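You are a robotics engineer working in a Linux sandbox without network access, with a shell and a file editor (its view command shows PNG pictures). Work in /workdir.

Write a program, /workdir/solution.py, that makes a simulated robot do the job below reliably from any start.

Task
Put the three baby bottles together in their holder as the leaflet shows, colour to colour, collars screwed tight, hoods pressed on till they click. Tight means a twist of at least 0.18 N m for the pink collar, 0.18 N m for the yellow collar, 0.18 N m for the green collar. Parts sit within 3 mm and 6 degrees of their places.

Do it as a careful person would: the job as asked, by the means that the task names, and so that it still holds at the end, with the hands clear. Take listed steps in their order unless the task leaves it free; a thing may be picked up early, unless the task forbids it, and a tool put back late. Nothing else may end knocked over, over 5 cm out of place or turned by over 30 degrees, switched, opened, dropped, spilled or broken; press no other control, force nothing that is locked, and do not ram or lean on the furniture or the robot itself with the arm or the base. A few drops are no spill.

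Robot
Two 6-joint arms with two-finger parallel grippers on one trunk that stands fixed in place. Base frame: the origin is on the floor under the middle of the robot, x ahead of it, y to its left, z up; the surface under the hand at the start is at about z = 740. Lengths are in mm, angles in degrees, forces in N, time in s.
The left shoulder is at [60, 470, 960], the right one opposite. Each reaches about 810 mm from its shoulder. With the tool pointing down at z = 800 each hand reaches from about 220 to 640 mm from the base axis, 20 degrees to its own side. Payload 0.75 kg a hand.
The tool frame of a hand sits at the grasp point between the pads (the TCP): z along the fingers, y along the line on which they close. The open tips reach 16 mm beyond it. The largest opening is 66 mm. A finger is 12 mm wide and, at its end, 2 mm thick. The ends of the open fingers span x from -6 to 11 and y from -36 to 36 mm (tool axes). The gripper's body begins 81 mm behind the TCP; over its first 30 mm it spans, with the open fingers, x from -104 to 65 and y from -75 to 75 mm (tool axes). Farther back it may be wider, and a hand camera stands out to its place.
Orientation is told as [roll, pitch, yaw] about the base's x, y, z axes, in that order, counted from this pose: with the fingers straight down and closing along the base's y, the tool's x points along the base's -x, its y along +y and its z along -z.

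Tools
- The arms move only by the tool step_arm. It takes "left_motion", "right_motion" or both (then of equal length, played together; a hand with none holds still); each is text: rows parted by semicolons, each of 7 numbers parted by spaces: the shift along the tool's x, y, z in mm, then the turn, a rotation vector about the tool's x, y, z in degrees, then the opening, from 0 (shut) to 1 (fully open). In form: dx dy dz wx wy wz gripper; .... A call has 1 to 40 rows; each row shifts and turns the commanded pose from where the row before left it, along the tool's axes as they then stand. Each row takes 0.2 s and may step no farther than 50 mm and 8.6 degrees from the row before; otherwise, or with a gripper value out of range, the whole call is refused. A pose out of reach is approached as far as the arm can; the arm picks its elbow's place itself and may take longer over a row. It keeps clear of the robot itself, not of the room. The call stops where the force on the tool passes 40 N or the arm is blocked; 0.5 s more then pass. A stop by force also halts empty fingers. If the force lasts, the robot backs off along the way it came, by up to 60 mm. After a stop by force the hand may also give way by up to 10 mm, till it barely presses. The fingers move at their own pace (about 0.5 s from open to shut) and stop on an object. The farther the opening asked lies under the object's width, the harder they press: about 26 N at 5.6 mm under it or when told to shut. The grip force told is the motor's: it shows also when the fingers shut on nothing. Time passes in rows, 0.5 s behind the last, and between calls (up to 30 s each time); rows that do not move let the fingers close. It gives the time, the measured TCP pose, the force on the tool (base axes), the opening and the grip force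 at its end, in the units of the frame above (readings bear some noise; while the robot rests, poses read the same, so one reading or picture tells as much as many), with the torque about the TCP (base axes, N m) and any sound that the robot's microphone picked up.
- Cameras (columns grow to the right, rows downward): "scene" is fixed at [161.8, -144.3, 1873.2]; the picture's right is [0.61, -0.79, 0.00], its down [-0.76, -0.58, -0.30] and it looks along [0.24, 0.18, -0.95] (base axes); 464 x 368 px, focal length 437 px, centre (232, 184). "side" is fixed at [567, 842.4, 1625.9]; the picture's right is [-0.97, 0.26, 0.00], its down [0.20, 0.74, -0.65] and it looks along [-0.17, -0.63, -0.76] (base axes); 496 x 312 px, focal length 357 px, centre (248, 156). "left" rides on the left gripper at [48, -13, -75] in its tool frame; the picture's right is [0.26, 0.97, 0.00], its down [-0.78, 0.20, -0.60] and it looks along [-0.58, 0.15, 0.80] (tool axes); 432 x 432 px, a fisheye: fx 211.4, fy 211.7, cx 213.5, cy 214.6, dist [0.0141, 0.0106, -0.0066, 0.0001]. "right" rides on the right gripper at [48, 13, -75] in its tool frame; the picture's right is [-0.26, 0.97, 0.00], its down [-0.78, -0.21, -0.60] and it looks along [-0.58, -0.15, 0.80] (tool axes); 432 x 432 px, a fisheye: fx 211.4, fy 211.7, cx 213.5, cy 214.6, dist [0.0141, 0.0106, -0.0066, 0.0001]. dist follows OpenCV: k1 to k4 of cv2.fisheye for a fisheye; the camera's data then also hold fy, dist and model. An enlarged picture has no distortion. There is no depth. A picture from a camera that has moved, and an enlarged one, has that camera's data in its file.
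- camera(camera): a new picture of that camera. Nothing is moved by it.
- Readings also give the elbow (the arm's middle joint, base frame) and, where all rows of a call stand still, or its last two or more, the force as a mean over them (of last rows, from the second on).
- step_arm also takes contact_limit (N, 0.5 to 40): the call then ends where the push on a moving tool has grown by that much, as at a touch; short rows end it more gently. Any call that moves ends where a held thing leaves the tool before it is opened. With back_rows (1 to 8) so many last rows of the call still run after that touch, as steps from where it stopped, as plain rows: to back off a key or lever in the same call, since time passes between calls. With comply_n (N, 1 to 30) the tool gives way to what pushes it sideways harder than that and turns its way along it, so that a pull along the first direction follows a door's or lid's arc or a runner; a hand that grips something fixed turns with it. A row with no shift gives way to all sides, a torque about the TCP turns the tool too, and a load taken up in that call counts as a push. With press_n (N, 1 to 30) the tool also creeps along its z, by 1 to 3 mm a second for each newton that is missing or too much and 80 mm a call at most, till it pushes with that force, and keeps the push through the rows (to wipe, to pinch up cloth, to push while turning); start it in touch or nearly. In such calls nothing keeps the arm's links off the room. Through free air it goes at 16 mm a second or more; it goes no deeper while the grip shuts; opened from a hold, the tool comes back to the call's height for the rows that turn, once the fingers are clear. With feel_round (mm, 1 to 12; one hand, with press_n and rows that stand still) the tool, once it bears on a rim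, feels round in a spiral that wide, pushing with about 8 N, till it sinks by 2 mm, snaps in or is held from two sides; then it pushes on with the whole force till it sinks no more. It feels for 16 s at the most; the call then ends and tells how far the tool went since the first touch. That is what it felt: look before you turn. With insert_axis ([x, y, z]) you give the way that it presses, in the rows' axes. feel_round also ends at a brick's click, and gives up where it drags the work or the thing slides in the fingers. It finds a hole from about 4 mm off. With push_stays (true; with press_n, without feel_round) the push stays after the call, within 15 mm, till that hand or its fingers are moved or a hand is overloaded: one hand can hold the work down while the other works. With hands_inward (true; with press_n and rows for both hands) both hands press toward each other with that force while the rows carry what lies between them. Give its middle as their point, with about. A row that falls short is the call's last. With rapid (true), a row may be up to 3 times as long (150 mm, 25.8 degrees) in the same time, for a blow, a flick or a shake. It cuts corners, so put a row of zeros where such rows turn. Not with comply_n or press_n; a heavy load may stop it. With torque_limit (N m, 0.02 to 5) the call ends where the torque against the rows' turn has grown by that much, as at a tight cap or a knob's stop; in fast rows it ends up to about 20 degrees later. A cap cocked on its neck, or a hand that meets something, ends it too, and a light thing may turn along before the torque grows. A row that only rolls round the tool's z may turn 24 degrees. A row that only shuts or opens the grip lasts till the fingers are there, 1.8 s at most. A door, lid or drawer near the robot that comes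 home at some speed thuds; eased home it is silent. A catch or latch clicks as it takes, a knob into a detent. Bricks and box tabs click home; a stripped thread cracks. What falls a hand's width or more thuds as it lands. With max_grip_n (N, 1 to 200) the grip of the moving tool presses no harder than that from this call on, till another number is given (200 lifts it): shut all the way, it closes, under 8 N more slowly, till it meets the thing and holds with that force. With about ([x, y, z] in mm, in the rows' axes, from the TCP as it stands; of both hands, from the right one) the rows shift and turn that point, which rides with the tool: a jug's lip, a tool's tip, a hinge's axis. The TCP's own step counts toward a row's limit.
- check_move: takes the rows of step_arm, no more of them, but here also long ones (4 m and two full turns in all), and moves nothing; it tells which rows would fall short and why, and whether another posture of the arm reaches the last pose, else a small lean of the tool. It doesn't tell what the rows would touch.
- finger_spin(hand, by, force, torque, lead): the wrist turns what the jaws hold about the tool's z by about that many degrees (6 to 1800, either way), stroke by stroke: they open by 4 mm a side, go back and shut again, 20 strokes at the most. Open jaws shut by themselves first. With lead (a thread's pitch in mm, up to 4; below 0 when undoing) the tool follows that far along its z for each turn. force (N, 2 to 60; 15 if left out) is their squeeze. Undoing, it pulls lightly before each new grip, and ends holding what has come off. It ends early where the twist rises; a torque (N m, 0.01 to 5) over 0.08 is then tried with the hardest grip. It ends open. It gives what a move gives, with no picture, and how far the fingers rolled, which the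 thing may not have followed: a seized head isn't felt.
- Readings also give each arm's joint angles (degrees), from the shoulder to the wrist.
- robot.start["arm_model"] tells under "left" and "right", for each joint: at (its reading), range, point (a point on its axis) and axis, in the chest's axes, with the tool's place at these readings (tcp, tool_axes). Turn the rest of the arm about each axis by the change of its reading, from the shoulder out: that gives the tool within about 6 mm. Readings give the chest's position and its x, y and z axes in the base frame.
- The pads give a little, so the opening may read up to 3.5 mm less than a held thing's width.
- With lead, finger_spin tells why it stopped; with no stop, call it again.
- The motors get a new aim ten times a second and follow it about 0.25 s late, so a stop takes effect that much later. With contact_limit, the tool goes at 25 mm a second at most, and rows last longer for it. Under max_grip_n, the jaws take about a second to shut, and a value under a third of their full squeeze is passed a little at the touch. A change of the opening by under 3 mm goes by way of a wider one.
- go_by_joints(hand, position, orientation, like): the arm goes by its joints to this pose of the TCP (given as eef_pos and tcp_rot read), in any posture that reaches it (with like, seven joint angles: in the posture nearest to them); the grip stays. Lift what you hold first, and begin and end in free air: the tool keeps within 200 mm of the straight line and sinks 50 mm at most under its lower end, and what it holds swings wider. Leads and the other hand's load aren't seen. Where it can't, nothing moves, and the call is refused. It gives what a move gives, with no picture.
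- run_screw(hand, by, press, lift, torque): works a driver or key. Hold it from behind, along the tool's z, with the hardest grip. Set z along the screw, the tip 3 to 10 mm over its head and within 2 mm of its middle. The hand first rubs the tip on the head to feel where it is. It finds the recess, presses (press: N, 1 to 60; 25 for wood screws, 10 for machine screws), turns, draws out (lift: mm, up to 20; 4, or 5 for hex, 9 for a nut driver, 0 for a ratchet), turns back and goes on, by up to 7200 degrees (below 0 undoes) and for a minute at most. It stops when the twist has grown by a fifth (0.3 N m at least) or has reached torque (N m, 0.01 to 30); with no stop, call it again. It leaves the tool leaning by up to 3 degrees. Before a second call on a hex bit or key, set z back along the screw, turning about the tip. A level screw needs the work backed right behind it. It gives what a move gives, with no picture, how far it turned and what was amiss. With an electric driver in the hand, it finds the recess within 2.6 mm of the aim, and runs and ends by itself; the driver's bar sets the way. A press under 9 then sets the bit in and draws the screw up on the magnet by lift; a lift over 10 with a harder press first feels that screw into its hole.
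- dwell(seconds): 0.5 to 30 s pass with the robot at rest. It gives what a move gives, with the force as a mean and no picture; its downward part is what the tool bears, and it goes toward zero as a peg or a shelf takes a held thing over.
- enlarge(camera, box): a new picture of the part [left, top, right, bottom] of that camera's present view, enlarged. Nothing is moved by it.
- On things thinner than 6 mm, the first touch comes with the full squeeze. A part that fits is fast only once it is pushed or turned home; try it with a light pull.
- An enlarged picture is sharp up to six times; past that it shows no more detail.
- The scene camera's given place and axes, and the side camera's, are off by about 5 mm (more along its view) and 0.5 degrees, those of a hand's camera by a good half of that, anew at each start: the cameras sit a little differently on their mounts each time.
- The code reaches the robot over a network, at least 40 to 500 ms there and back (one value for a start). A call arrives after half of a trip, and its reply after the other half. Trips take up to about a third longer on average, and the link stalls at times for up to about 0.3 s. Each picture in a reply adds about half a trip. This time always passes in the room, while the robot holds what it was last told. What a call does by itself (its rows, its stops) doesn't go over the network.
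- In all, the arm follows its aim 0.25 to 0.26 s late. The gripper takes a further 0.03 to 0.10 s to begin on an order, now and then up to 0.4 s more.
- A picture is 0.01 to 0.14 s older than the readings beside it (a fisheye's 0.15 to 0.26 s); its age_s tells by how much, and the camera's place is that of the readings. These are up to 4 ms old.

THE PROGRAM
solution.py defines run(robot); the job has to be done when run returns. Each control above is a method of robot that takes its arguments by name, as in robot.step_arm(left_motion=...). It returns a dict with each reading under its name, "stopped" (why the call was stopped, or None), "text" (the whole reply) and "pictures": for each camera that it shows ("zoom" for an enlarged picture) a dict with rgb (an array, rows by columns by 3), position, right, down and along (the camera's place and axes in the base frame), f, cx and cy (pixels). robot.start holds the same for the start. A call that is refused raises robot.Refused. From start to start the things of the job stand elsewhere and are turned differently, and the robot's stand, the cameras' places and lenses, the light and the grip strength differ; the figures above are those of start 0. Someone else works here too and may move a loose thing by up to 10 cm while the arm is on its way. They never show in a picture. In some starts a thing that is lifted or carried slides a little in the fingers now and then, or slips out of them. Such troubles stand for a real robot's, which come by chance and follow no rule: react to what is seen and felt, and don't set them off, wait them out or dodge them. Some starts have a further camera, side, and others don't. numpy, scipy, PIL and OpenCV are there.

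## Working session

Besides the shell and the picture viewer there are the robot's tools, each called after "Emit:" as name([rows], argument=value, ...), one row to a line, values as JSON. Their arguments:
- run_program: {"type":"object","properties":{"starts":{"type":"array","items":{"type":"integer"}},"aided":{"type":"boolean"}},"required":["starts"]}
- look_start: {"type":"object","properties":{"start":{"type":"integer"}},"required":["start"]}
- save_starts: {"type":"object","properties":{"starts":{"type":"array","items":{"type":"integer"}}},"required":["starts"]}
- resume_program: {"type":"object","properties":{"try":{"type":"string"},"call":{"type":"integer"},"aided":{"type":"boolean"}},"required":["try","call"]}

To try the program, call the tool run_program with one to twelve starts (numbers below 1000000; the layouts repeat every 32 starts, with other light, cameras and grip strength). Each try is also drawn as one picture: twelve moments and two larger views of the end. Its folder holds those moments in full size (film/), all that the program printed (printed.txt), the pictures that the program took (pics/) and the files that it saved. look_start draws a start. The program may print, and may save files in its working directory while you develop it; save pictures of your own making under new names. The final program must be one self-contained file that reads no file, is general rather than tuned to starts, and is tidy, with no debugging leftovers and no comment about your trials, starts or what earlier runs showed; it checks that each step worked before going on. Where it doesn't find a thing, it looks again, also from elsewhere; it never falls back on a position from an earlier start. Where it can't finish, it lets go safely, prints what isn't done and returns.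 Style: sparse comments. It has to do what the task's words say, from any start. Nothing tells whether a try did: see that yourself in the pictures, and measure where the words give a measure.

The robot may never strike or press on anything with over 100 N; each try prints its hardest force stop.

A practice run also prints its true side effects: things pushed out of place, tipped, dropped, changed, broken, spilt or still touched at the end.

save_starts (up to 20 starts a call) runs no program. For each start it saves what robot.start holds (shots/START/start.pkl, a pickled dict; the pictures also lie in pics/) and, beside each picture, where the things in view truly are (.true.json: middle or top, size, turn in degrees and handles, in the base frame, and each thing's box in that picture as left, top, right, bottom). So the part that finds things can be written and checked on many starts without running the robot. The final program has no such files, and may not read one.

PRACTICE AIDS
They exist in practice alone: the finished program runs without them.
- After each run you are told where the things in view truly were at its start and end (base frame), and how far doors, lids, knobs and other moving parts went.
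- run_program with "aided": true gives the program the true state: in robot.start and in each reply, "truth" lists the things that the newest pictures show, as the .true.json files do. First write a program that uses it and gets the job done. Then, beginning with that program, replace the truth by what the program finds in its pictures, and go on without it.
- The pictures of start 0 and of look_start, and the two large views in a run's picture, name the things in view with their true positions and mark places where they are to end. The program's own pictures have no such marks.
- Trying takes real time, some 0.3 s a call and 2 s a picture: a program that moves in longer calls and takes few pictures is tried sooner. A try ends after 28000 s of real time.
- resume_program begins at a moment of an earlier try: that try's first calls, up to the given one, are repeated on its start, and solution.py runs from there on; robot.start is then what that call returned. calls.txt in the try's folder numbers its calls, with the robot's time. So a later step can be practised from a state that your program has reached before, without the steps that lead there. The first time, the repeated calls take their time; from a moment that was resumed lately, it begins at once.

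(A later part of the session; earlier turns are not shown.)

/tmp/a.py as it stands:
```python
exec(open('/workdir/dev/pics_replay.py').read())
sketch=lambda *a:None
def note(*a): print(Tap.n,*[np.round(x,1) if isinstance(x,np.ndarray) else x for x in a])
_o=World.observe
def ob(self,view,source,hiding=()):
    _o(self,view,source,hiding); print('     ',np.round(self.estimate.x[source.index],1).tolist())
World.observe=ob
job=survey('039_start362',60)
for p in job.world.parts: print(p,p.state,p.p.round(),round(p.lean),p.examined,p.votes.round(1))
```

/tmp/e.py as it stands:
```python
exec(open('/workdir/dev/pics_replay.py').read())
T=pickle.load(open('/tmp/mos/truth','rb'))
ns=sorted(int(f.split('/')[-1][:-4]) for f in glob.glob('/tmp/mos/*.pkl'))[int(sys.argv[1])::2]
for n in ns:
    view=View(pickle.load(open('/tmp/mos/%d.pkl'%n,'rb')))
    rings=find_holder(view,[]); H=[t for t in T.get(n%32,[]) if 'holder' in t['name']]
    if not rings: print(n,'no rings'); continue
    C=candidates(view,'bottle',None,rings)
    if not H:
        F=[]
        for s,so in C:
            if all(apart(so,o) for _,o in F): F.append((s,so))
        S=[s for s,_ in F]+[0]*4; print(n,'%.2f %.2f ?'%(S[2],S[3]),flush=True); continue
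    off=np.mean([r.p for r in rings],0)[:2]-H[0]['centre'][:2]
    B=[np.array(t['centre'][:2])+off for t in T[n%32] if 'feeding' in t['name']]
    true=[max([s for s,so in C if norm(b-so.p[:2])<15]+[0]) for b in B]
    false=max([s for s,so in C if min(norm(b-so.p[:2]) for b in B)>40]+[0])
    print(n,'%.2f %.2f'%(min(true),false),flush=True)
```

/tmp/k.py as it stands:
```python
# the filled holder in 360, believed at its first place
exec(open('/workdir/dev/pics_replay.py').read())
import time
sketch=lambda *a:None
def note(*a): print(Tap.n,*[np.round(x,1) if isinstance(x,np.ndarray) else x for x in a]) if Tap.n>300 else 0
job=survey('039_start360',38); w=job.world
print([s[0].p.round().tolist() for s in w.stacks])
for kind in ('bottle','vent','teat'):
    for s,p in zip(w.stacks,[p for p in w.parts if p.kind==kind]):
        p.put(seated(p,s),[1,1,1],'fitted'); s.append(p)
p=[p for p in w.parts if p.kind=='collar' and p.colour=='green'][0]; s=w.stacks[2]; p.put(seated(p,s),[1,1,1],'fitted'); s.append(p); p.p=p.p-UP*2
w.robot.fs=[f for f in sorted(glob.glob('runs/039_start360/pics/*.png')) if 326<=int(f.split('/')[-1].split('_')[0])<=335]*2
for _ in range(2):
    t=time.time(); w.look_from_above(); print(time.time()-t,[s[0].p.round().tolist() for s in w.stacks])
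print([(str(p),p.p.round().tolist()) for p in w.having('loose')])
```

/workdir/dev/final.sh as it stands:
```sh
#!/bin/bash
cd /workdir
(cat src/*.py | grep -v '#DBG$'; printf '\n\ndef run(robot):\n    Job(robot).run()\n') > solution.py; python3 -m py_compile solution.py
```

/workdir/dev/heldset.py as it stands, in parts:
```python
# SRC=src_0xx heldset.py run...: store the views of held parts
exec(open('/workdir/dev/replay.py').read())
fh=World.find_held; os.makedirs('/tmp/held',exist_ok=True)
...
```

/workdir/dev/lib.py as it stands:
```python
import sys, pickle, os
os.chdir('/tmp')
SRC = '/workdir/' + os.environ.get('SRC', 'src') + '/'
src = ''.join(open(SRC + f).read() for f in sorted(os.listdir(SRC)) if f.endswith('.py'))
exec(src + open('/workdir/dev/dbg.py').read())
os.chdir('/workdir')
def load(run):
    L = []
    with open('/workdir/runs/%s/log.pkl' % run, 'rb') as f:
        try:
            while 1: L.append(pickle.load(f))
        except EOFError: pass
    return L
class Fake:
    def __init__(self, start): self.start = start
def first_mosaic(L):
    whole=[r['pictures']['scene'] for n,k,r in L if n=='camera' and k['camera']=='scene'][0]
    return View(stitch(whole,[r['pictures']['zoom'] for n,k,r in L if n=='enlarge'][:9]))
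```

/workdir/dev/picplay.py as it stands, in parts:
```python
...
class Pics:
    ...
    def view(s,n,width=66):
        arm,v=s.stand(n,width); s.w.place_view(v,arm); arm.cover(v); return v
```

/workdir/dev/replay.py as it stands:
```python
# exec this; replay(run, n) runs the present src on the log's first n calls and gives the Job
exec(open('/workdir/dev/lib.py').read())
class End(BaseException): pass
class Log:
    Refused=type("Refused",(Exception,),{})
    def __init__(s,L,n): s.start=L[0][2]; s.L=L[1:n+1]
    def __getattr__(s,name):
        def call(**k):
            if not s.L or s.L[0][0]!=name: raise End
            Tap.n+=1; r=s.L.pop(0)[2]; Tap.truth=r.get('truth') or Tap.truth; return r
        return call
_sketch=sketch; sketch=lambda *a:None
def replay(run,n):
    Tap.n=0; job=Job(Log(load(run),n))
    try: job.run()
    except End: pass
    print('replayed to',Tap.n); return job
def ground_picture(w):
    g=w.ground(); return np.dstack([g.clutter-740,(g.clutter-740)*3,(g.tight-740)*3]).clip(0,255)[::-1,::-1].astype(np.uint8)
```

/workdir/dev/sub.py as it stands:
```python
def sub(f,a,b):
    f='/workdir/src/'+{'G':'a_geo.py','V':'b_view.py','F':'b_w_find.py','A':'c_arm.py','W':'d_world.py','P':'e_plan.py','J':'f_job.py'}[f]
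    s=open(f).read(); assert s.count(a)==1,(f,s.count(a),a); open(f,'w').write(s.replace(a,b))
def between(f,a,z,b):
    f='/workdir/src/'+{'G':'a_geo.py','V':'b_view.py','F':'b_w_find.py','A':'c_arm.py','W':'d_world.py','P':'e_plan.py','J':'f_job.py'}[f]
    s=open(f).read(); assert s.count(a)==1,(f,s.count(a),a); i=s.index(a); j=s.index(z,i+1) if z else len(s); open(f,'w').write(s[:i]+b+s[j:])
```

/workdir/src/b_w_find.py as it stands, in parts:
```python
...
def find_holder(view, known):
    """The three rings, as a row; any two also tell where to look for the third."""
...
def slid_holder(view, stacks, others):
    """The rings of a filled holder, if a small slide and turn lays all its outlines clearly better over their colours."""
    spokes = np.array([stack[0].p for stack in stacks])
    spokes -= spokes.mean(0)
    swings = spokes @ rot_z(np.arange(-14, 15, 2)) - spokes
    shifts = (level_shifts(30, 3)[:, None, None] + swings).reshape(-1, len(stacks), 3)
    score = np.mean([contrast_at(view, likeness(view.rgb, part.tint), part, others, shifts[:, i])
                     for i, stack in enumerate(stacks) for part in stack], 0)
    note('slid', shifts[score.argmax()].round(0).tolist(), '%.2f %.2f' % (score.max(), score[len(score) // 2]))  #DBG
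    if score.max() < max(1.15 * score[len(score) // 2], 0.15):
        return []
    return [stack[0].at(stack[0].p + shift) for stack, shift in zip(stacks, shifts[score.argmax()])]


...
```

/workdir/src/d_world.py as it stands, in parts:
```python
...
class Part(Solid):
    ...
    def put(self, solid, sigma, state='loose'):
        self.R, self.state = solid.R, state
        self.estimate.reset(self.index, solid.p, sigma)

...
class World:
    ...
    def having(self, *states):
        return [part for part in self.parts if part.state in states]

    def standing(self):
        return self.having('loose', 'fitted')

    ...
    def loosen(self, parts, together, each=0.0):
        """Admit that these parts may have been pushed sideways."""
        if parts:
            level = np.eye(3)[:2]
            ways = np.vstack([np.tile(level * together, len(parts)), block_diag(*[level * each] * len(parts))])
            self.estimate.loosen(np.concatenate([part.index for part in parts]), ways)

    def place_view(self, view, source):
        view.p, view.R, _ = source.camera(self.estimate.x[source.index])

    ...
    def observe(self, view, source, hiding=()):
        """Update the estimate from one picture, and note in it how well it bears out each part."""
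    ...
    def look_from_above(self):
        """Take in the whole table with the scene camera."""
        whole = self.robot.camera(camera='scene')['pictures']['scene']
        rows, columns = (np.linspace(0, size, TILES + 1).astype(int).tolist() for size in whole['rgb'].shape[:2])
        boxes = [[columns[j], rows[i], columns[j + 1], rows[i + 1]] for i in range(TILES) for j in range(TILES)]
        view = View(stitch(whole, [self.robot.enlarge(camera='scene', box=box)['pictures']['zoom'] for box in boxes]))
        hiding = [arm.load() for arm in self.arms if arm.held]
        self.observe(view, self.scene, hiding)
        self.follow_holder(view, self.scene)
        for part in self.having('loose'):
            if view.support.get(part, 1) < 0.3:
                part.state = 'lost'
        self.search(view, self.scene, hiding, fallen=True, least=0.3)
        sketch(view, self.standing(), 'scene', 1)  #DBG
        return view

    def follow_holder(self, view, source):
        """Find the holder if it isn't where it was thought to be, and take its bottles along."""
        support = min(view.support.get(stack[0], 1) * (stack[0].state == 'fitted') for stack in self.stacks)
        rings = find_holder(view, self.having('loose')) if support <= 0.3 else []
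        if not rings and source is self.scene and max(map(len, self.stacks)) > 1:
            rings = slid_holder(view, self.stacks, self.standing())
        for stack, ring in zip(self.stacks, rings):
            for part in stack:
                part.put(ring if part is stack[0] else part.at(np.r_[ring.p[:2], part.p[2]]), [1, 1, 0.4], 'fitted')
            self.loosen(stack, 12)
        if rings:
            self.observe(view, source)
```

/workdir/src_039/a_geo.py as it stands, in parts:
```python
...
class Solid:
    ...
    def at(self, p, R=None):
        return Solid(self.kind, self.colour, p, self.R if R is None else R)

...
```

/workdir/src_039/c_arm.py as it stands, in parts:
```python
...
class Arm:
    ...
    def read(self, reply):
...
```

```bash
cd /workdir; python3 - <<'E'
exec(open('/workdir/dev/sub.py').read())
between('W','    def follow_holder(self',None,'''    def follow_holder(self, view, source):
        """Find the holder if it isn't where it was thought to be."""
        if any(stack[0].state != 'fitted' or view.support.get(stack[0], 1) <= 0.3 for stack in self.stacks):
            self.move_holder(find_holder(view, self.having('loose')))
            self.observe(view, source)

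    def move_holder(self, rings):
        """Take the stacks along to where their rings were found."""
        for stack, ring in zip(self.stacks, rings):
            for part in stack:
                part.put(ring if part is stack[0] else part.at(np.r_[ring.p[:2], part.p[2]]), [1, 1, 0.4], 'fitted')
            self.loosen(stack, 12)
''')
sub('W','''        self.observe(view, self.scene, hiding)
        self.follow_holder(view, self.scene)
''','''        if any(len(stack) > 1 for stack in self.stacks):
            self.place_view(view, self.scene)
            self.move_holder(slid_holder(view, self.stacks, self.standing() + hiding))
        self.observe(view, self.scene, hiding)
        self.follow_holder(view, self.scene)
''')
sub('F','1.15 * score','1.25 * score')
E
export OMP_NUM_THREADS=1 OPENBLAS_NUM_THREADS=1; python3 /tmp/k.py | cut -c1-260; cat > /tmp/n.py <<'E'
exec(open('/workdir/dev/replay.py').read())
import glob
_n=note
def note(*a):
    if a[0]=='slid': print(run,Tap.n,*a,flush=True)
todo=[]
for d in sorted(glob.glob('runs/038_start*')+glob.glob('runs/035_start*')):
    c=[int(l.split()[0]) for l in open(d+'/calls.txt') if 'enlarge' in l]
    if c and c[-1]>60: todo.append((min(x for x in c if x>60)+10,d.split('/')[1]))
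for n,run in sorted(todo)[int(sys.argv[1]):10:2]:
    replay(run,n)
E
( timeout 280 python3 /tmp/n.py 0 > /tmp/n0.txt 2>&1 & timeout 280 python3 /tmp/n.py 1 > /tmp/n1.txt 2>&1; wait ); cat /tmp/n0.txt /tmp/n1.txt | grep -v "^Not done\|^Planning\|^Trying" | cut -c1-150
```

```text
[[498.0, 187.0, 740.0], [502.0, 99.0, 740.0], [506.0, 11.0, 740.0]]
335 slid [[6.0, 3.0, 0.0], [12.0, 3.0, 0.0], [18.0, 3.0, 0.0]] 0.43 0.01
335 seen 0.5 True pr:85 yr:90 gr:90  b:74  b:74  b:89  v:1  v:24  t:64  t:61  t:81 pc:78 yc:70 gc:85 ph:100 yh:88 gh:100
2.6544153690338135 [[502.0, 191.0, 740.0], [513.0, 103.0, 740.0], [524.0, 16.0, 740.0]]
335 slid [[0.0, 0.0, 0.0], [0.0, 0.0, 0.0], [0.0, 0.0, 0.0]] 0.49 0.49
335 seen 0.5 True pr:86 yr:90 gr:89  b:74  b:75  b:89  v:2  v:27  t:64  t:61  t:81 pc:77 yc:70 gc:85 ph:100 yh:88 gh:100
2.66302752494812 [[502.0, 191.0, 740.0], [513.0, 103.0, 740.0], [524.0, 16.0, 740.0]]
[('pink collar', [603.0, -245.0, 740.0]), ('yellow collar', [493.0, -210.0, 740.0]), ('pink hood', [372.0, -191.0, 739.0]), ('yellow hood', [450.0, -304.0, 740.0]), ('green hood', [494.0, -90.0, 739.0])]
replayed to 71
replayed to 92
replayed to 29
replayed to 37
replayed to 72
038_start246 85 slid [[0.0, 0.0, 0.0], [0.0, 0.0, 0.0], [0.0, 0.0, 0.0]] 0.70 0.70
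replayed to 87
replayed to 28
replayed to 29
Stopping: KeyError('left')
replayed to 30
038_start338 476 slid [[0.0, 0.0, 0.0], [0.0, 0.0, 0.0], [0.0, 0.0, 0.0]] 0.47 0.47
replayed to 478
```

```bash
cd /workdir; export OMP_NUM_THREADS=1 OPENBLAS_NUM_THREADS=1; python3 /tmp/a.py 2>&1 | grep -v "^      " | grep -E "found|bottle|missed" | cut -c1-120 | tr '\n' ';'; echo; ( python3 /tmp/e.py 0 > /tmp/e0.txt 2>&1 & python3 /tmp/e.py 1 > /tmp/e1.txt 2>&1; wait ); echo lowest true; cat /tmp/e0.txt /tmp/e1.txt | sort -k2 -n | head -8 | tr '\n' ';'; echo; echo highest false; cat /tmp/e0.txt /tmp/e1.txt | sort -k3 -n -r | head -6 | tr '\n' ';'; (timeout 300 python3 dev/fake.py 10 > /tmp/f5.txt 2>&1 & timeout 300 python3 dev/fake.py 8 > /tmp/f7.txt 2>&1; wait); for f in /tmp/f5.txt /tmp/f7.txt; do tail -n 3 $f | cut -c1-120; done
```

```text
14 found pink hood [617.4 -80.5 740. ] 0;14 found yellow hood [ 295.4 -123.8  740. ] 0;14 found green hood [376.3 -15.1 740. ] 0;14 found vent [626.5 294.1 740. ] 0;14 found pink collar [ 513.7 -150.8  740. ] 0;14 found bottle [635.5 504.7 740. ] 0;14 found yellow collar [342.8 210.3 740. ] 0;14 found vent [290.7 474.2 740. ] 0;14 found green collar [601.5  63.6 740. ] 0;14 found bottle [434.1 457.2 739.9] 0;14 found vent [534.1 523.  740. ] 0;14 found teat [ 420.1 -174.9  740. ] 0;14 found bottle [421.2 634.6 739.9] 0;20 found teat [374.2 127.2 740. ] 0;20 found teat [610.3 163.9 740. ] 0;33 missed vent [542.8 520.2 743.6] 0;33 found vent [551.8 522.2 740.2] 0;bottle loose [643. 505. 738.] 0 True [0. 3. 0.];bottle loose [442. 456. 740.] 0 True [0.  0.  2.3];bottle loose [429. 633. 739.] 0 True [0.9 0.  0. ];
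lowest true
140 0.00 0.23;42 0.27 0.12;362 0.36 0.12;229 0.45 0.19;64 0.45 0.18;135 0.46 0.17;138 0.47 0.16;2 0.47 0.30;
highest false
43 0.55 0.37;24 0.57 0.31 ?;198 0.57 0.31;37 0.61 0.30;246 0.62 0.30;244 0.60 0.30;All three bottles are assembled.
10 18 [6, 6, 6] calls 372 pics 113 sim 970s cpu 67s {} bL0 bL6 bL12 vL0 vL0 vL12 tR0 ^ tL6 tL0 tL18 cL0 (L0:290) (L0:245
All three bottles are assembled.
8 18 [6, 6, 6] calls 404 pics 117 sim 1089s cpu 67s {'limit': (array([-40.,  65.,  11., -22.,  93.,  64.]), ['step', 'sc
```

```bash
cd /workdir; sh dev/final.sh; cp -r src src_040; cp solution.py src_040/final.txt; grep -c "DBG\|note(\|truth" solution.py; wc -l solution.py; awk 'length>125' solution.py | wc -l
```

```text
0
2099 solution.py
0
```

Emit:
run_program(starts=[360,362,385,387,392,394,395,398,402,404,411,415])

```text
start 360: the program ran to its end; ended at 1696 s after 801 calls; force stops 1, the hardest at 40 N; side effects: none; picture: runs/041_start360/film.png
truly, at the start (base frame, mm): bottle holder middle [503.0, 88.0, 759.0], turned -88.0 degrees; pink-banded feeding bottle middle [328.0, 406.0, 792.0], turned -90.0 degrees; vent tube middle [407.0, 400.0, 774.0], turned -81.0 degrees; teat middle [635.0, -170.0, 759.0], turned -99.0 degrees; yellow-banded feeding bottle middle [459.0, 543.0, 792.0], turned 31.0 degrees; vent tube middle [390.0, 183.0, 774.0], turned -69.0 degrees; teat middle [370.0, -10.0, 759.0], turned 71.0 degrees; green-banded feeding bottle middle [385.0, 264.0, 792.0], turned 84.0 degrees; vent tube middle [295.0, 299.0, 774.0], turned 112.0 degrees; teat middle [361.0, -120.0, 759.0], turned -136.0 degrees; pink collar middle [600.0, -256.0, 752.0], turned 32.0 degrees; pink hood middle [369.0, -199.0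, 764.0], turned 22.0 degrees; yellow collar middle [489.0, -220.0, 752.0], turned 2.0 degrees; yellow hood middle [446.0, -314.0, 764.0], turned -47.0 degrees; green collar middle [377.0, 102.0, 752.0], turned 77.0 degrees; green hood middle [492.0, -100.0, 764.0], turned 2.0 degrees
truly, at the end (base frame, mm): bottle holder middle [514.0, 93.0, 759.0], turned -83.0 degrees; pink-banded feeding bottle middle [503.0, 181.0, 804.0], turned -102.0 degrees; vent tube middle [503.0, 181.0, 834.0], turned -111.0 degrees; teat middle [524.0, 6.0, 883.0], turned -116.0 degrees; yellow-banded feeding bottle middle [515.0, 93.0, 804.0], turned 72.0 degrees; vent tube middle [524.0, 6.0, 834.0], turned -132.0 degrees; teat middle [515.0, 93.0, 883.0], turned 68.0 degrees; green-banded feeding bottle middle [524.0, 6.0, 804.0], turned -11.0 degrees; vent tube middle [515.0, 93.0, 834.0], turned 101.0 degrees; teat middle [503.0, 181.0, 883.0], turned -115.0 degrees; pink collar middle [503.0, 181.0, 857.0], turned -103.0 degrees; pink hood middle [503.0, 181.0, 887.0], turned 68.0 degrees; yellow collar middle [515.0, 93.0, 857.0], turned -129.0 degrees; yellow hood middle [515.0, 93.0, 887.0], turned 9.0 degrees; green collar middle [524.0, 6.0, 857.0], turned 162.0 degrees; green hood middle [524.0, 6.0, 887.0], turned 2.0 degrees
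Trying again: the bottle isn't where it was.
Trying again: the bottle slipped out of the fingers.
Trying again: the green collar isn't where it was.
Trying again: the green collar isn't where it was.
Trying again: the yellow collar has turned in the fingers.
Planning anew: the yellow collar needs a closer look.
All three bottles are assembled.

start 362: the program ran to its end; ended at 1085 s after 537 calls; force stops 0; side effects: none; picture: runs/041_start362/film.png
truly, at the start (base frame, mm): bottle holder middle [506.0, 210.0, 759.0], turned -94.0 degrees; pink-banded feeding bottle middle [445.0, 632.0, 792.0], turned 53.0 degrees; vent tube middle [648.0, 292.0, 774.0], turned 2.0 degrees; teat middle [627.0, 161.0, 759.0], turned -80.0 degrees; yellow-banded feeding bottle middle [658.0, 503.0, 792.0], turned 141.0 degrees; vent tube middle [316.0, 472.0, 774.0], turned 178.0 degrees; teat middle [441.0, -176.0, 759.0], turned 155.0 degrees; green-banded feeding bottle middle [457.0, 455.0, 792.0], turned 67.0 degrees; vent tube middle [560.0, 516.0, 785.0], turned -92.0 degrees; teat middle [391.0, 126.0, 759.0], turned 26.0 degrees; pink collar middle [534.0, -153.0, 752.0], turned 15.0 degrees; pink hood middle [638.0, -84.0, 764.0], turned 27.0 degrees; yellow collar middle [366.0, 209.0, 752.0], turned -141.0 degrees; yellow hood middle [317.0, -124.0, 764.0], turned -100.0 degrees; green collar middle [623.0, 61.0, 752.0], turned -166.0 degrees; green hood middle [398.0, -16.0, 764.0], turned 153.0 degrees
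truly, at the end (base frame, mm): bottle holder middle [506.0, 210.0, 759.0], turned -94.0 degrees; pink-banded feeding bottle middle [512.0, 297.0, 804.0], turned -1.0 degrees; vent tube middle [506.0, 209.0, 834.0], turned -32.0 degrees; teat middle [500.0, 121.0, 883.0], turned -81.0 degrees; yellow-banded feeding bottle middle [506.0, 209.0, 804.0], turned 94.0 degrees; vent tube middle [500.0, 121.0, 834.0], turned -3.0 degrees; teat middle [512.0, 296.0, 883.0], turned -154.0 degrees; green-banded feeding bottle middle [500.0, 121.0, 804.0], turned 12.0 degrees; vent tube middle [513.0, 296.0, 834.0], turned 141.0 degrees; teat middle [505.0, 209.0, 883.0], turned 26.0 degrees; pink collar middle [512.0, 297.0, 857.0], turned -117.0 degrees; pink hood middle [512.0, 297.0, 887.0], turned 86.0 degrees; yellow collar middle [506.0, 209.0, 857.0], turned 26.0 degrees; yellow hood middle [506.0, 209.0, 887.0], turned -82.0 degrees; green collar middle [500.0, 121.0, 857.0], turned 141.0 degrees; green hood middle [500.0, 121.0, 887.0], turned 166.0 degrees
Planning anew: the bottle has moved.
Planning anew: the teat needs a closer look.
Planning anew: the teat needs a closer look.
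All three bottles are assembled.

start 385: the program ran to its end; ended at 1244 s after 557 calls; force stops 0; side effects: none; picture: runs/041_start385/film.png
truly, at the start (base frame, mm): bottle holder middle [523.0, 178.0, 759.0], turned -90.0 degrees; pink-banded feeding bottle middle [316.0, 510.0, 792.0], turned 99.0 degrees; vent tube middle [379.0, 603.0, 774.0], turned -98.0 degrees; teat middle [307.0, -91.0, 759.0], turned 27.0 degrees; yellow-banded feeding bottle middle [409.0, 347.0, 792.0], turned -12.0 degrees; vent tube middle [466.0, 539.0, 774.0], turned -170.0 degrees; teat middle [316.0, 88.0, 759.0], turned 55.0 degrees; green-banded feeding bottle middle [411.0, 447.0, 792.0], turned -44.0 degrees; vent tube middle [631.0, 272.0, 774.0], turned 173.0 degrees; teat middle [406.0, 59.0, 759.0], turned -22.0 degrees; pink collar middle [420.0, -60.0, 752.0], turned 21.0 degrees; pink hood middle [353.0, 223.0, 764.0], turned 145.0 degrees; yellow collar middle [577.0, -52.0, 752.0], turned -76.0 degrees; yellow hood middle [617.0, 49.0, 764.0], turned 175.0 degrees; green collar middle [572.0, -137.0, 752.0], turned -103.0 degrees; green hood middle [525.0, -250.0, 764.0], turned -133.0 degrees
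truly, at the end (base frame, mm): bottle holder middle [522.0, 179.0, 759.0], turned -91.0 degrees; pink-banded feeding bottle middle [524.0, 267.0, 804.0], turned 63.0 degrees; vent tube middle [522.0, 178.0, 834.0], turned -176.0 degrees; teat middle [521.0, 89.0, 883.0], turned 57.0 degrees; yellow-banded feeding bottle middle [522.0, 178.0, 804.0], turned -42.0 degrees; vent tube middle [525.0, 267.0, 834.0], turned 142.0 degrees; teat middle [524.0, 267.0, 883.0], turned 77.0 degrees; green-banded feeding bottle middle [521.0, 90.0, 804.0], turned -88.0 degrees; vent tube middle [521.0, 90.0, 834.0], turned 152.0 degrees; teat middle [523.0, 178.0, 883.0], turned -29.0 degrees; pink collar middle [524.0, 267.0, 857.0], turned -150.0 degrees; pink hood middle [524.0, 267.0, 887.0], turned 171.0 degrees; yellow collar middle [522.0, 178.0, 857.0], turned 138.0 degrees; yellow hood middle [522.0, 178.0, 887.0], turned -64.0 degrees; green collar middle [521.0, 90.0, 857.0], turned 116.0 degrees; green hood middle [521.0, 90.0, 887.0], turned -90.0 degrees
All three bottles are assembled.

start 387: the program ran to its end; ended at 921 s after 486 calls; force stops 0; side effects: none; picture: runs/041_start387/film.png
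truly, at the start (base frame, mm): bottle holder middle [520.0, 300.0, 759.0], turned -90.0 degrees; pink-banded feeding bottle middle [440.0, 640.0, 792.0], turned 46.0 degrees; vent tube middle [340.0, 634.0, 774.0], turned -70.0 degrees; teat middle [494.0, -146.0, 759.0], turned 48.0 degrees; yellow-banded feeding bottle middle [467.0, 762.0, 792.0], turned -67.0 degrees; vent tube middle [675.0, 649.0, 774.0], turned -110.0 degrees; teat middle [299.0, 206.0, 759.0], turned 64.0 degrees; green-banded feeding bottle middle [407.0, 509.0, 792.0], turned -76.0 degrees; vent tube middle [407.0, 425.0, 774.0], turned 153.0 degrees; teat middle [479.0, -29.0, 759.0], turned 120.0 degrees; pink collar middle [592.0, -60.0, 752.0], turned 99.0 degrees; pink hood middle [500.0, 90.0, 764.0], turned 1.0 degrees; yellow collar middle [350.0, 303.0, 752.0], turned -15.0 degrees; yellow hood middle [405.0, -1.0, 764.0], turned -13.0 degrees; green collar middle [381.0, 215.0, 752.0], turned 51.0 degrees; green hood middle [632.0, 183.0, 764.0], turned 73.0 degrees
truly, at the end (base frame, mm): bottle holder middle [520.0, 300.0, 759.0], turned -90.0 degrees; pink-banded feeding bottle middle [519.0, 388.0, 804.0], turned -8.0 degrees; vent tube middle [521.0, 300.0, 834.0], turned -143.0 degrees; teat middle [521.0, 300.0, 883.0], turned 95.0 degrees; yellow-banded feeding bottle middle [521.0, 300.0, 804.0], turned -138.0 degrees; vent tube middle [520.0, 211.0, 834.0], turned -171.0 degrees; teat middle [519.0, 388.0, 883.0], turned 60.0 degrees; green-banded feeding bottle middle [520.0, 211.0, 804.0], turned -149.0 degrees; vent tube middle [519.0, 388.0, 834.0], turned 135.0 degrees; teat middle [520.0, 212.0, 883.0], turned 120.0 degrees; pink collar middle [519.0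, 388.0, 857.0], turned -11.0 degrees; pink hood middle [519.0, 388.0, 887.0], turned 26.0 degrees; yellow collar middle [521.0, 300.0, 857.0], turned 158.0 degrees; yellow hood middle [521.0, 300.0, 887.0], turned 19.0 degrees; green collar middle [520.0, 211.0, 857.0], turned -150.0 degrees; green hood middle [520.0, 211.0, 887.0], turned 50.0 degrees
All three bottles are assembled.

start 392: the program ran to its end; ended at 1182 s after 593 calls; force stops 0; side effects: none; picture: runs/041_start392/film.png
truly, at the start (base frame, mm): bottle holder middle [503.0, 88.0, 759.0], turned -88.0 degrees; pink-banded feeding bottle middle [328.0, 406.0, 792.0], turned -90.0 degrees; vent tube middle [407.0, 400.0, 774.0], turned -81.0 degrees; teat middle [635.0, -169.0, 759.0], turned -99.0 degrees; yellow-banded feeding bottle middle [459.0, 544.0, 792.0], turned 31.0 degrees; vent tube middle [390.0, 183.0, 774.0], turned -69.0 degrees; teat middle [370.0, -10.0, 759.0], turned 71.0 degrees; green-banded feeding bottle middle [384.0, 265.0, 792.0], turned 84.0 degrees; vent tube middle [295.0, 299.0, 774.0], turned 112.0 degrees; teat middle [361.0, -120.0, 759.0], turned -136.0 degrees; pink collar middle [600.0, -256.0, 752.0], turned 32.0 degrees; pink hood middle [369.0, -199.0, 764.0], turned 22.0 degrees; yellow collar middle [489.0, -220.0, 752.0], turned 2.0 degrees; yellow hood middle [446.0, -314.0, 764.0], turned -47.0 degrees; green collar middle [377.0, 102.0, 752.0], turned 77.0 degrees; green hood middle [492.0, -100.0, 764.0], turned 2.0 degrees
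truly, at the end (base frame, mm): bottle holder middle [502.0, 88.0, 759.0], turned -89.0 degrees; pink-banded feeding bottle middle [500.0, 176.0, 804.0], turned -122.0 degrees; vent tube middle [500.0, 176.0, 834.0], turned -115.0 degrees; teat middle [505.0, 0.0, 883.0], turned -84.0 degrees; yellow-banded feeding bottle middle [502.0, 88.0, 804.0], turned -31.0 degrees; vent tube middle [505.0, 0.0, 834.0], turned -90.0 degrees; teat middle [501.0, 87.0, 883.0], turned 78.0 degrees; green-banded feeding bottle middle [504.0, 0.0, 804.0], turned 59.0 degrees; vent tube middle [501.0, 87.0, 834.0], turned 96.0 degrees; teat middle [500.0, 176.0, 883.0], turned -111.0 degrees; pink collar middle [500.0, 176.0, 857.0], turned -92.0 degrees; pink hood middle [500.0, 176.0, 887.0], turned 69.0 degrees; yellow collar middle [502.0, 88.0, 857.0], turned -88.0 degrees; yellow hood middle [502.0, 88.0, 887.0], turned -73.0 degrees; green collar middle [504.0, 0.0, 857.0], turned -134.0 degrees; green hood middle [504.0, 0.0, 887.0], turned 2.0 degrees
All three bottles are assembled.

start 394: the program ran to its end; ended at 1048 s after 545 calls; force stops 0; side effects: none; picture: runs/041_start394/film.png
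truly, at the start (base frame, mm): bottle holder middle [506.0, 210.0, 759.0], turned -94.0 degrees; pink-banded feeding bottle middle [445.0, 632.0, 792.0], turned 53.0 degrees; vent tube middle [648.0, 292.0, 774.0], turned 2.0 degrees; teat middle [627.0, 161.0, 759.0], turned -80.0 degrees; yellow-banded feeding bottle middle [658.0, 503.0, 792.0], turned 141.0 degrees; vent tube middle [316.0, 472.0, 774.0], turned 178.0 degrees; teat middle [441.0, -176.0, 759.0], turned 155.0 degrees; green-banded feeding bottle middle [457.0, 455.0, 792.0], turned 67.0 degrees; vent tube middle [560.0, 516.0, 785.0], turned -92.0 degrees; teat middle [391.0, 126.0, 759.0], turned 26.0 degrees; pink collar middle [534.0, -153.0, 752.0], turned 15.0 degrees; pink hood middle [638.0, -84.0, 764.0], turned 27.0 degrees; yellow collar middle [366.0, 209.0, 752.0], turned -141.0 degrees; yellow hood middle [317.0, -124.0, 764.0], turned -100.0 degrees; green collar middle [623.0, 61.0, 752.0], turned -166.0 degrees; green hood middle [398.0, -16.0, 764.0], turned 153.0 degrees
truly, at the end (base frame, mm): bottle holder middle [505.0, 210.0, 759.0], turned -94.0 degrees; pink-banded feeding bottle middle [511.0, 298.0, 804.0], turned -5.0 degrees; vent tube middle [498.0, 122.0, 834.0], turned -41.0 degrees; teat middle [499.0, 123.0, 883.0], turned -76.0 degrees; yellow-banded feeding bottle middle [505.0, 210.0, 804.0], turned 33.0 degrees; vent tube middle [505.0, 209.0, 834.0], turned -159.0 degrees; teat middle [510.0, 298.0, 883.0], turned -69.0 degrees; green-banded feeding bottle middle [498.0, 122.0, 804.0], turned 24.0 degrees; vent tube middle [510.0, 297.0, 834.0], turned 3.0 degrees; teat middle [504.0, 209.0, 883.0], turned -34.0 degrees; pink collar middle [511.0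, 298.0, 857.0], turned -142.0 degrees; pink hood middle [511.0, 298.0, 887.0], turned 74.0 degrees; yellow collar middle [505.0, 210.0, 857.0], turned -28.0 degrees; yellow hood middle [505.0, 210.0, 887.0], turned -65.0 degrees; green collar middle [498.0, 122.0, 857.0], turned -95.0 degrees; green hood middle [498.0, 122.0, 887.0], turned 165.0 degrees
All three bottles are assembled.

start 395: the program ran to its end; ended at 991 s after 516 calls; force stops 0; side effects: none; picture: runs/041_start395/film.png
truly, at the start (base frame, mm): bottle holder middle [442.0, 126.0, 759.0], turned 85.0 degrees; pink-banded feeding bottle middle [284.0, 266.0, 792.0], turned 110.0 degrees; vent tube middle [595.0, 590.0, 774.0], turned 42.0 degrees; teat middle [528.0, -227.0, 759.0], turned 13.0 degrees; yellow-banded feeding bottle middle [428.0, 436.0, 792.0], turned 110.0 degrees; vent tube middle [349.0, 579.0, 774.0], turned 147.0 degrees; teat middle [631.0, -131.0, 759.0], turned 124.0 degrees; green-banded feeding bottle middle [620.0, 485.0, 792.0], turned 131.0 degrees; vent tube middle [292.0, 446.0, 774.0], turned -18.0 degrees; teat middle [284.0, -120.0, 759.0], turned -161.0 degrees; pink collar middle [312.0, 122.0, 752.0], turned 139.0 degrees; pink hood middle [456.0, -131.0, 764.0], turned 16.0 degrees; yellow collar middle [345.0, -297.0, 752.0], turned -30.0 degrees; yellow hood middle [551.0, -95.0, 764.0], turned 111.0 degrees; green collar middle [440.0, -315.0, 752.0], turned -3.0 degrees; green hood middle [561.0, 63.0, 764.0], turned 26.0 degrees
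truly, at the end (base frame, mm): bottle holder middle [441.0, 126.0, 759.0], turned 85.0 degrees; pink-banded feeding bottle middle [433.0, 39.0, 804.0], turned 101.0 degrees; vent tube middle [434.0, 39.0, 834.0], turned -25.0 degrees; teat middle [434.0, 39.0, 883.0], turned 28.0 degrees; yellow-banded feeding bottle middle [441.0, 127.0, 804.0], turned 95.0 degrees; vent tube middle [448.0, 214.0, 834.0], turned 77.0 degrees; teat middle [441.0, 127.0, 883.0], turned -154.0 degrees; green-banded feeding bottle middle [448.0, 214.0, 804.0], turned 82.0 degrees; vent tube middle [441.0, 127.0, 834.0], turned -57.0 degrees; teat middle [449.0, 214.0, 883.0], turned -133.0 degrees; pink collar middle [433.0, 39.0, 857.0], turned -47.0 degrees; pink hood middle [433.0, 39.0, 887.0], turned 28.0 degrees; yellow collar middle [441.0, 127.0, 857.0], turned -163.0 degrees; yellow hood middle [441.0, 127.0, 887.0], turned 160.0 degrees; green collar middle [448.0, 214.0, 857.0], turned -128.0 degrees; green hood middle [448.0, 214.0, 887.0], turned 50.0 degrees
Planning anew: the bottle has moved.
All three bottles are assembled.

start 398: the program ran to its end; ended at 1143 s after 569 calls; force stops 0; side effects: none; picture: runs/041_start398/film.png
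truly, at the start (base frame, mm): bottle holder middle [465.0, 168.0, 759.0], turned -91.0 degrees; pink-banded feeding bottle middle [256.0, 256.0, 792.0], turned 96.0 degrees; vent tube middle [308.0, 142.0, 774.0], turned -61.0 degrees; teat middle [468.0, -65.0, 759.0], turned -89.0 degrees; yellow-banded feeding bottle middle [385.0, 515.0, 792.0], turned -26.0 degrees; vent tube middle [678.0, 475.0, 774.0], turned -63.0 degrees; teat middle [499.0, -141.0, 759.0], turned 122.0 degrees; green-banded feeding bottle middle [343.0, 421.0, 792.0], turned 6.0 degrees; vent tube middle [416.0, 366.0, 774.0], turned 10.0 degrees; teat middle [299.0, -207.0, 759.0], turned 122.0 degrees; pink collar middle [411.0, -203.0, 752.0], turned 133.0 degrees; pink hood middle [267.0, -45.0, 764.0], turned -84.0 degrees; yellow collar middle [350.0, 8.0, 752.0], turned -20.0 degrees; yellow hood middle [643.0, -226.0, 764.0], turned 124.0 degrees; green collar middle [586.0, 60.0, 752.0], turned -111.0 degrees; green hood middle [575.0, 233.0, 764.0], turned -55.0 degrees
truly, at the end (base frame, mm): bottle holder middle [464.0, 168.0, 759.0], turned -91.0 degrees; pink-banded feeding bottle middle [466.0, 255.0, 804.0], turned 107.0 degrees; vent tube middle [465.0, 255.0, 834.0], turned -37.0 degrees; teat middle [463.0, 80.0, 883.0], turned -80.0 degrees; yellow-banded feeding bottle middle [464.0, 168.0, 804.0], turned -92.0 degrees; vent tube middle [463.0, 80.0, 834.0], turned -15.0 degrees; teat middle [464.0, 168.0, 883.0], turned 164.0 degrees; green-banded feeding bottle middle [463.0, 81.0, 804.0], turned -58.0 degrees; vent tube middle [464.0, 168.0, 834.0], turned -32.0 degrees; teat middle [466.0, 255.0, 883.0], turned 169.0 degrees; pink collar middle [466.0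, 255.0, 857.0], turned 5.0 degrees; pink hood middle [466.0, 255.0, 887.0], turned -11.0 degrees; yellow collar middle [464.0, 168.0, 857.0], turned 161.0 degrees; yellow hood middle [464.0, 168.0, 887.0], turned -174.0 degrees; green collar middle [463.0, 81.0, 857.0], turned 34.0 degrees; green hood middle [463.0, 81.0, 887.0], turned -55.0 degrees
Trying again: the vent isn't where it was.
All three bottles are assembled.

start 402: the program ran to its end; ended at 1384 s after 690 calls; force stops 0; side effects: none; picture: runs/041_start402/film.png
truly, at the start (base frame, mm): bottle holder middle [591.0, 138.0, 759.0], turned -83.0 degrees; pink-banded feeding bottle middle [441.0, 408.0, 792.0], turned 83.0 degrees; vent tube middle [311.0, 358.0, 774.0], turned -179.0 degrees; teat middle [436.0, 73.0, 759.0], turned 103.0 degrees; yellow-banded feeding bottle middle [457.0, 506.0, 792.0], turned 95.0 degrees; vent tube middle [483.0, 295.0, 774.0], turned -1.0 degrees; teat middle [526.0, -137.0, 759.0], turned 127.0 degrees; green-banded feeding bottle middle [660.0, 480.0, 792.0], turned 159.0 degrees; vent tube middle [348.0, 239.0, 774.0], turned -6.0 degrees; teat middle [536.0, -211.0, 759.0], turned 72.0 degrees; pink collar middle [626.0, -330.0, 752.0], turned 178.0 degrees; pink hood middle [338.0, 69.0, 764.0], turned -154.0 degrees; yellow collar middle [457.0, 164.0, 752.0], turned 118.0 degrees; yellow hood middle [414.0, -213.0, 764.0], turned 174.0 degrees; green collar middle [625.0, -179.0, 752.0], turned -75.0 degrees; green hood middle [387.0, -13.0, 764.0], turned 10.0 degrees
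truly, at the end (base frame, mm): bottle holder middle [590.0, 139.0, 759.0], turned -84.0 degrees; pink-banded feeding bottle middle [581.0, 226.0, 804.0], turned 67.0 degrees; vent tube middle [599.0, 51.0, 834.0], turned -83.0 degrees; teat middle [581.0, 226.0, 883.0], turned 120.0 degrees; yellow-banded feeding bottle middle [589.0, 138.0, 804.0], turned 49.0 degrees; teat middle [599.0, 51.0, 883.0], turned 150.0 degrees; green-banded feeding bottle middle [599.0, 51.0, 804.0], turned -175.0 degrees; vent tube middle [581.0, 226.0, 834.0], turned -1.0 degrees; teat middle [590.0, 138.0, 883.0], turned -118.0 degrees; pink collar middle [581.0, 226.0, 857.0], turned -171.0 degrees; pink hood middle [581.0, 226.0, 887.0], turned -129.0 degrees; yellow collar middle [589.0, 138.0, 857.0], turned -79.0 degrees; yellow hood middle [589.0, 138.0, 887.0], turned -127.0 degrees; green collar middle [599.0, 51.0, 857.0], turned -177.0 degrees; green hood middle [599.0, 51.0, 887.0], turned 54.0 degrees
Planning anew: the yellow collar needs a closer look.
All three bottles are assembled.

start 404: the program ran to its end; ended at 1010 s after 485 calls; force stops 0; side effects: none; picture: runs/041_start404/film.png
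truly, at the start (base frame, mm): bottle holder middle [426.0, 307.0, 759.0], turned 178.0 degrees; pink-banded feeding bottle middle [307.0, 524.0, 792.0], turned 82.0 degrees; vent tube middle [347.0, 712.0, 774.0], turned 65.0 degrees; teat middle [264.0, 211.0, 759.0], turned -24.0 degrees; yellow-banded feeding bottle middle [222.0, 426.0, 792.0], turned 176.0 degrees; vent tube middle [431.0, 143.0, 774.0], turned -108.0 degrees; teat middle [573.0, -214.0, 759.0], turned -105.0 degrees; green-banded feeding bottle middle [616.0, 560.0, 792.0], turned 80.0 degrees; vent tube middle [368.0, 409.0, 774.0], turned 99.0 degrees; teat middle [269.0, -61.0, 759.0], turned 173.0 degrees; pink collar middle [392.0, -50.0, 752.0], turned 137.0 degrees; pink hood middle [487.0, -95.0, 764.0], turned 45.0 degrees; yellow collar middle [341.0, 189.0, 752.0], turned 156.0 degrees; yellow hood middle [459.0, 56.0, 764.0], turned -53.0 degrees; green collar middle [386.0, -196.0, 752.0], turned -96.0 degrees; green hood middle [299.0, 89.0, 764.0], turned 102.0 degrees
truly, at the end (base frame, mm): bottle holder middle [426.0, 308.0, 759.0], turned 178.0 degrees; pink-banded feeding bottle middle [515.0, 304.0, 804.0], turned 72.0 degrees; vent tube middle [338.0, 312.0, 834.0], turned -32.0 degrees; teat middle [425.0, 306.0, 883.0], turned -39.0 degrees; yellow-banded feeding bottle middle [426.0, 307.0, 804.0], turned 129.0 degrees; vent tube middle [426.0, 307.0, 834.0], turned -133.0 degrees; teat middle [514.0, 304.0, 883.0], turned 14.0 degrees; green-banded feeding bottle middle [338.0, 312.0, 804.0], turned 19.0 degrees; vent tube middle [515.0, 305.0, 834.0], turned 110.0 degrees; teat middle [337.0, 312.0, 883.0], turned -164.0 degrees; pink collar middle [515.0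, 304.0, 857.0], turned -14.0 degrees; pink hood middle [515.0, 304.0, 887.0], turned 153.0 degrees; yellow collar middle [426.0, 307.0, 857.0], turned -43.0 degrees; yellow hood middle [426.0, 307.0, 887.0], turned -29.0 degrees; green collar middle [338.0, 312.0, 857.0], turned 108.0 degrees; green hood middle [338.0, 312.0, 887.0], turned 139.0 degrees
All three bottles are assembled.

start 411: the program ran to its end; ended at 1005 s after 465 calls; force stops 0; side effects: none; picture: runs/041_start411/film.png
truly, at the start (base frame, mm): bottle holder middle [302.0, 171.0, 759.0], turned -91.0 degrees; pink-banded feeding bottle middle [431.0, 300.0, 792.0], turned -3.0 degrees; vent tube middle [409.0, 402.0, 774.0], turned 1.0 degrees; teat middle [292.0, -105.0, 759.0], turned -138.0 degrees; yellow-banded feeding bottle middle [576.0, 599.0, 792.0], turned -149.0 degrees; vent tube middle [614.0, 221.0, 774.0], turned 9.0 degrees; teat middle [566.0, 91.0, 759.0], turned 13.0 degrees; green-banded feeding bottle middle [320.0, 467.0, 792.0], turned -131.0 degrees; vent tube middle [532.0, 236.0, 774.0], turned 171.0 degrees; teat middle [571.0, -256.0, 759.0], turned -62.0 degrees; pink collar middle [618.0, -3.0, 752.0], turned 134.0 degrees; pink hood middle [466.0, 73.0, 764.0], turned -140.0 degrees; yellow collar middle [307.0, -316.0, 752.0], turned -170.0 degrees; yellow hood middle [385.0, -37.0, 764.0], turned 75.0 degrees; green collar middle [511.0, -129.0, 752.0], turned -8.0 degrees; green hood middle [604.0, -133.0, 764.0], turned -94.0 degrees
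truly, at the end (base frame, mm): bottle holder middle [302.0, 171.0, 759.0], turned -91.0 degrees; pink-banded feeding bottle middle [304.0, 260.0, 804.0], turned -51.0 degrees; vent tube middle [304.0, 260.0, 834.0], turned -60.0 degrees; yellow-banded feeding bottle middle [302.0, 171.0, 804.0], turned 98.0 degrees; vent tube middle [299.0, 84.0, 834.0], turned -43.0 degrees; teat middle [304.0, 260.0, 883.0], turned -14.0 degrees; green-banded feeding bottle middle [300.0, 84.0, 804.0], turned 147.0 degrees; vent tube middle [302.0, 170.0, 834.0], turned 104.0 degrees; pink collar middle [304.0, 260.0, 857.0], turned 46.0 degrees; pink hood middle [304.0, 260.0, 887.0], turned -128.0 degrees; yellow collar middle [302.0, 171.0, 857.0], turned 7.0 degrees; yellow hood middle [302.0, 171.0, 887.0], turned 86.0 degrees; green collar middle [300.0, 84.0, 857.0], turned 162.0 degrees; green hood middle [300.0, 84.0, 887.0], turned -60.0 degrees
Planning anew: the teat has moved.
All three bottles are assembled.

start 415: the program ran to its end; ended at 1198 s after 522 calls; force stops 0; side effects: none; picture: runs/041_start415/film.png
truly, at the start (base frame, mm): bottle holder middle [450.0, 211.0, 759.0], turned -81.0 degrees; pink-banded feeding bottle middle [599.0, 672.0, 792.0], turned -83.0 degrees; vent tube middle [395.0, 604.0, 774.0], turned 74.0 degrees; teat middle [593.0, 169.0, 759.0], turned 131.0 degrees; yellow-banded feeding bottle middle [408.0, 423.0, 792.0], turned -172.0 degrees; vent tube middle [333.0, 407.0, 774.0], turned 95.0 degrees; teat middle [326.0, 179.0, 759.0], turned 135.0 degrees; green-banded feeding bottle middle [612.0, 558.0, 792.0], turned -32.0 degrees; vent tube middle [602.0, 352.0, 774.0], turned 118.0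 degrees; teat middle [387.0, -263.0, 759.0], turned 142.0 degrees; pink collar middle [378.0, -162.0, 752.0], turned -123.0 degrees; pink hood middle [429.0, -70.0, 764.0], turned 172.0 degrees; yellow collar middle [314.0, 317.0, 752.0], turned 96.0 degrees; yellow hood middle [296.0, 2.0, 764.0], turned -76.0 degrees; green collar middle [641.0, -127.0, 752.0], turned -96.0 degrees; green hood middle [576.0, 35.0, 764.0], turned 35.0 degrees
truly, at the end (base frame, mm): bottle holder middle [450.0, 211.0, 759.0], turned -81.0 degrees; pink-banded feeding bottle middle [435.0, 298.0, 804.0], turned -136.0 degrees; vent tube middle [465.0, 123.0, 834.0], turned -37.0 degrees; teat middle [436.0, 297.0, 883.0], turned 158.0 degrees; yellow-banded feeding bottle middle [450.0, 211.0, 804.0], turned 163.0 degrees; vent tube middle [450.0, 211.0, 834.0], turned 43.0 degrees; teat middle [450.0, 211.0, 883.0], turned 118.0 degrees; green-banded feeding bottle middle [464.0, 123.0, 804.0], turned -132.0 degrees; vent tube middle [436.0, 297.0, 834.0], turned -47.0 degrees; teat middle [464.0, 124.0, 883.0], turned 75.0 degrees; pink collar middle [435.0, 298.0, 857.0], turned 56.0 degrees; pink hood middle [435.0, 298.0, 887.0], turned -140.0 degrees; yellow collar middle [450.0, 211.0, 857.0], turned -106.0 degrees; yellow hood middle [450.0, 211.0, 887.0], turned -51.0 degrees; green collar middle [464.0, 123.0, 857.0], turned 71.0 degrees; green hood middle [464.0, 123.0, 887.0], turned 142.0 degrees
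All three bottles are assembled.
```

```bash
cd /workdir && cmp solution.py src_040/final.txt && echo same && ls runs/041_start411 runs/041_start402 && python -m py_compile solution.py && grep -n -i -E "truth|DBG|open\(|imwrite|pickle" solution.py | head
```

```text
same
runs/041_start402:
calls.txt
film
film.png
pics
printed.txt
solution.py

runs/041_start411:
calls.txt
film
film.png
pics
printed.txt
solution.py
```

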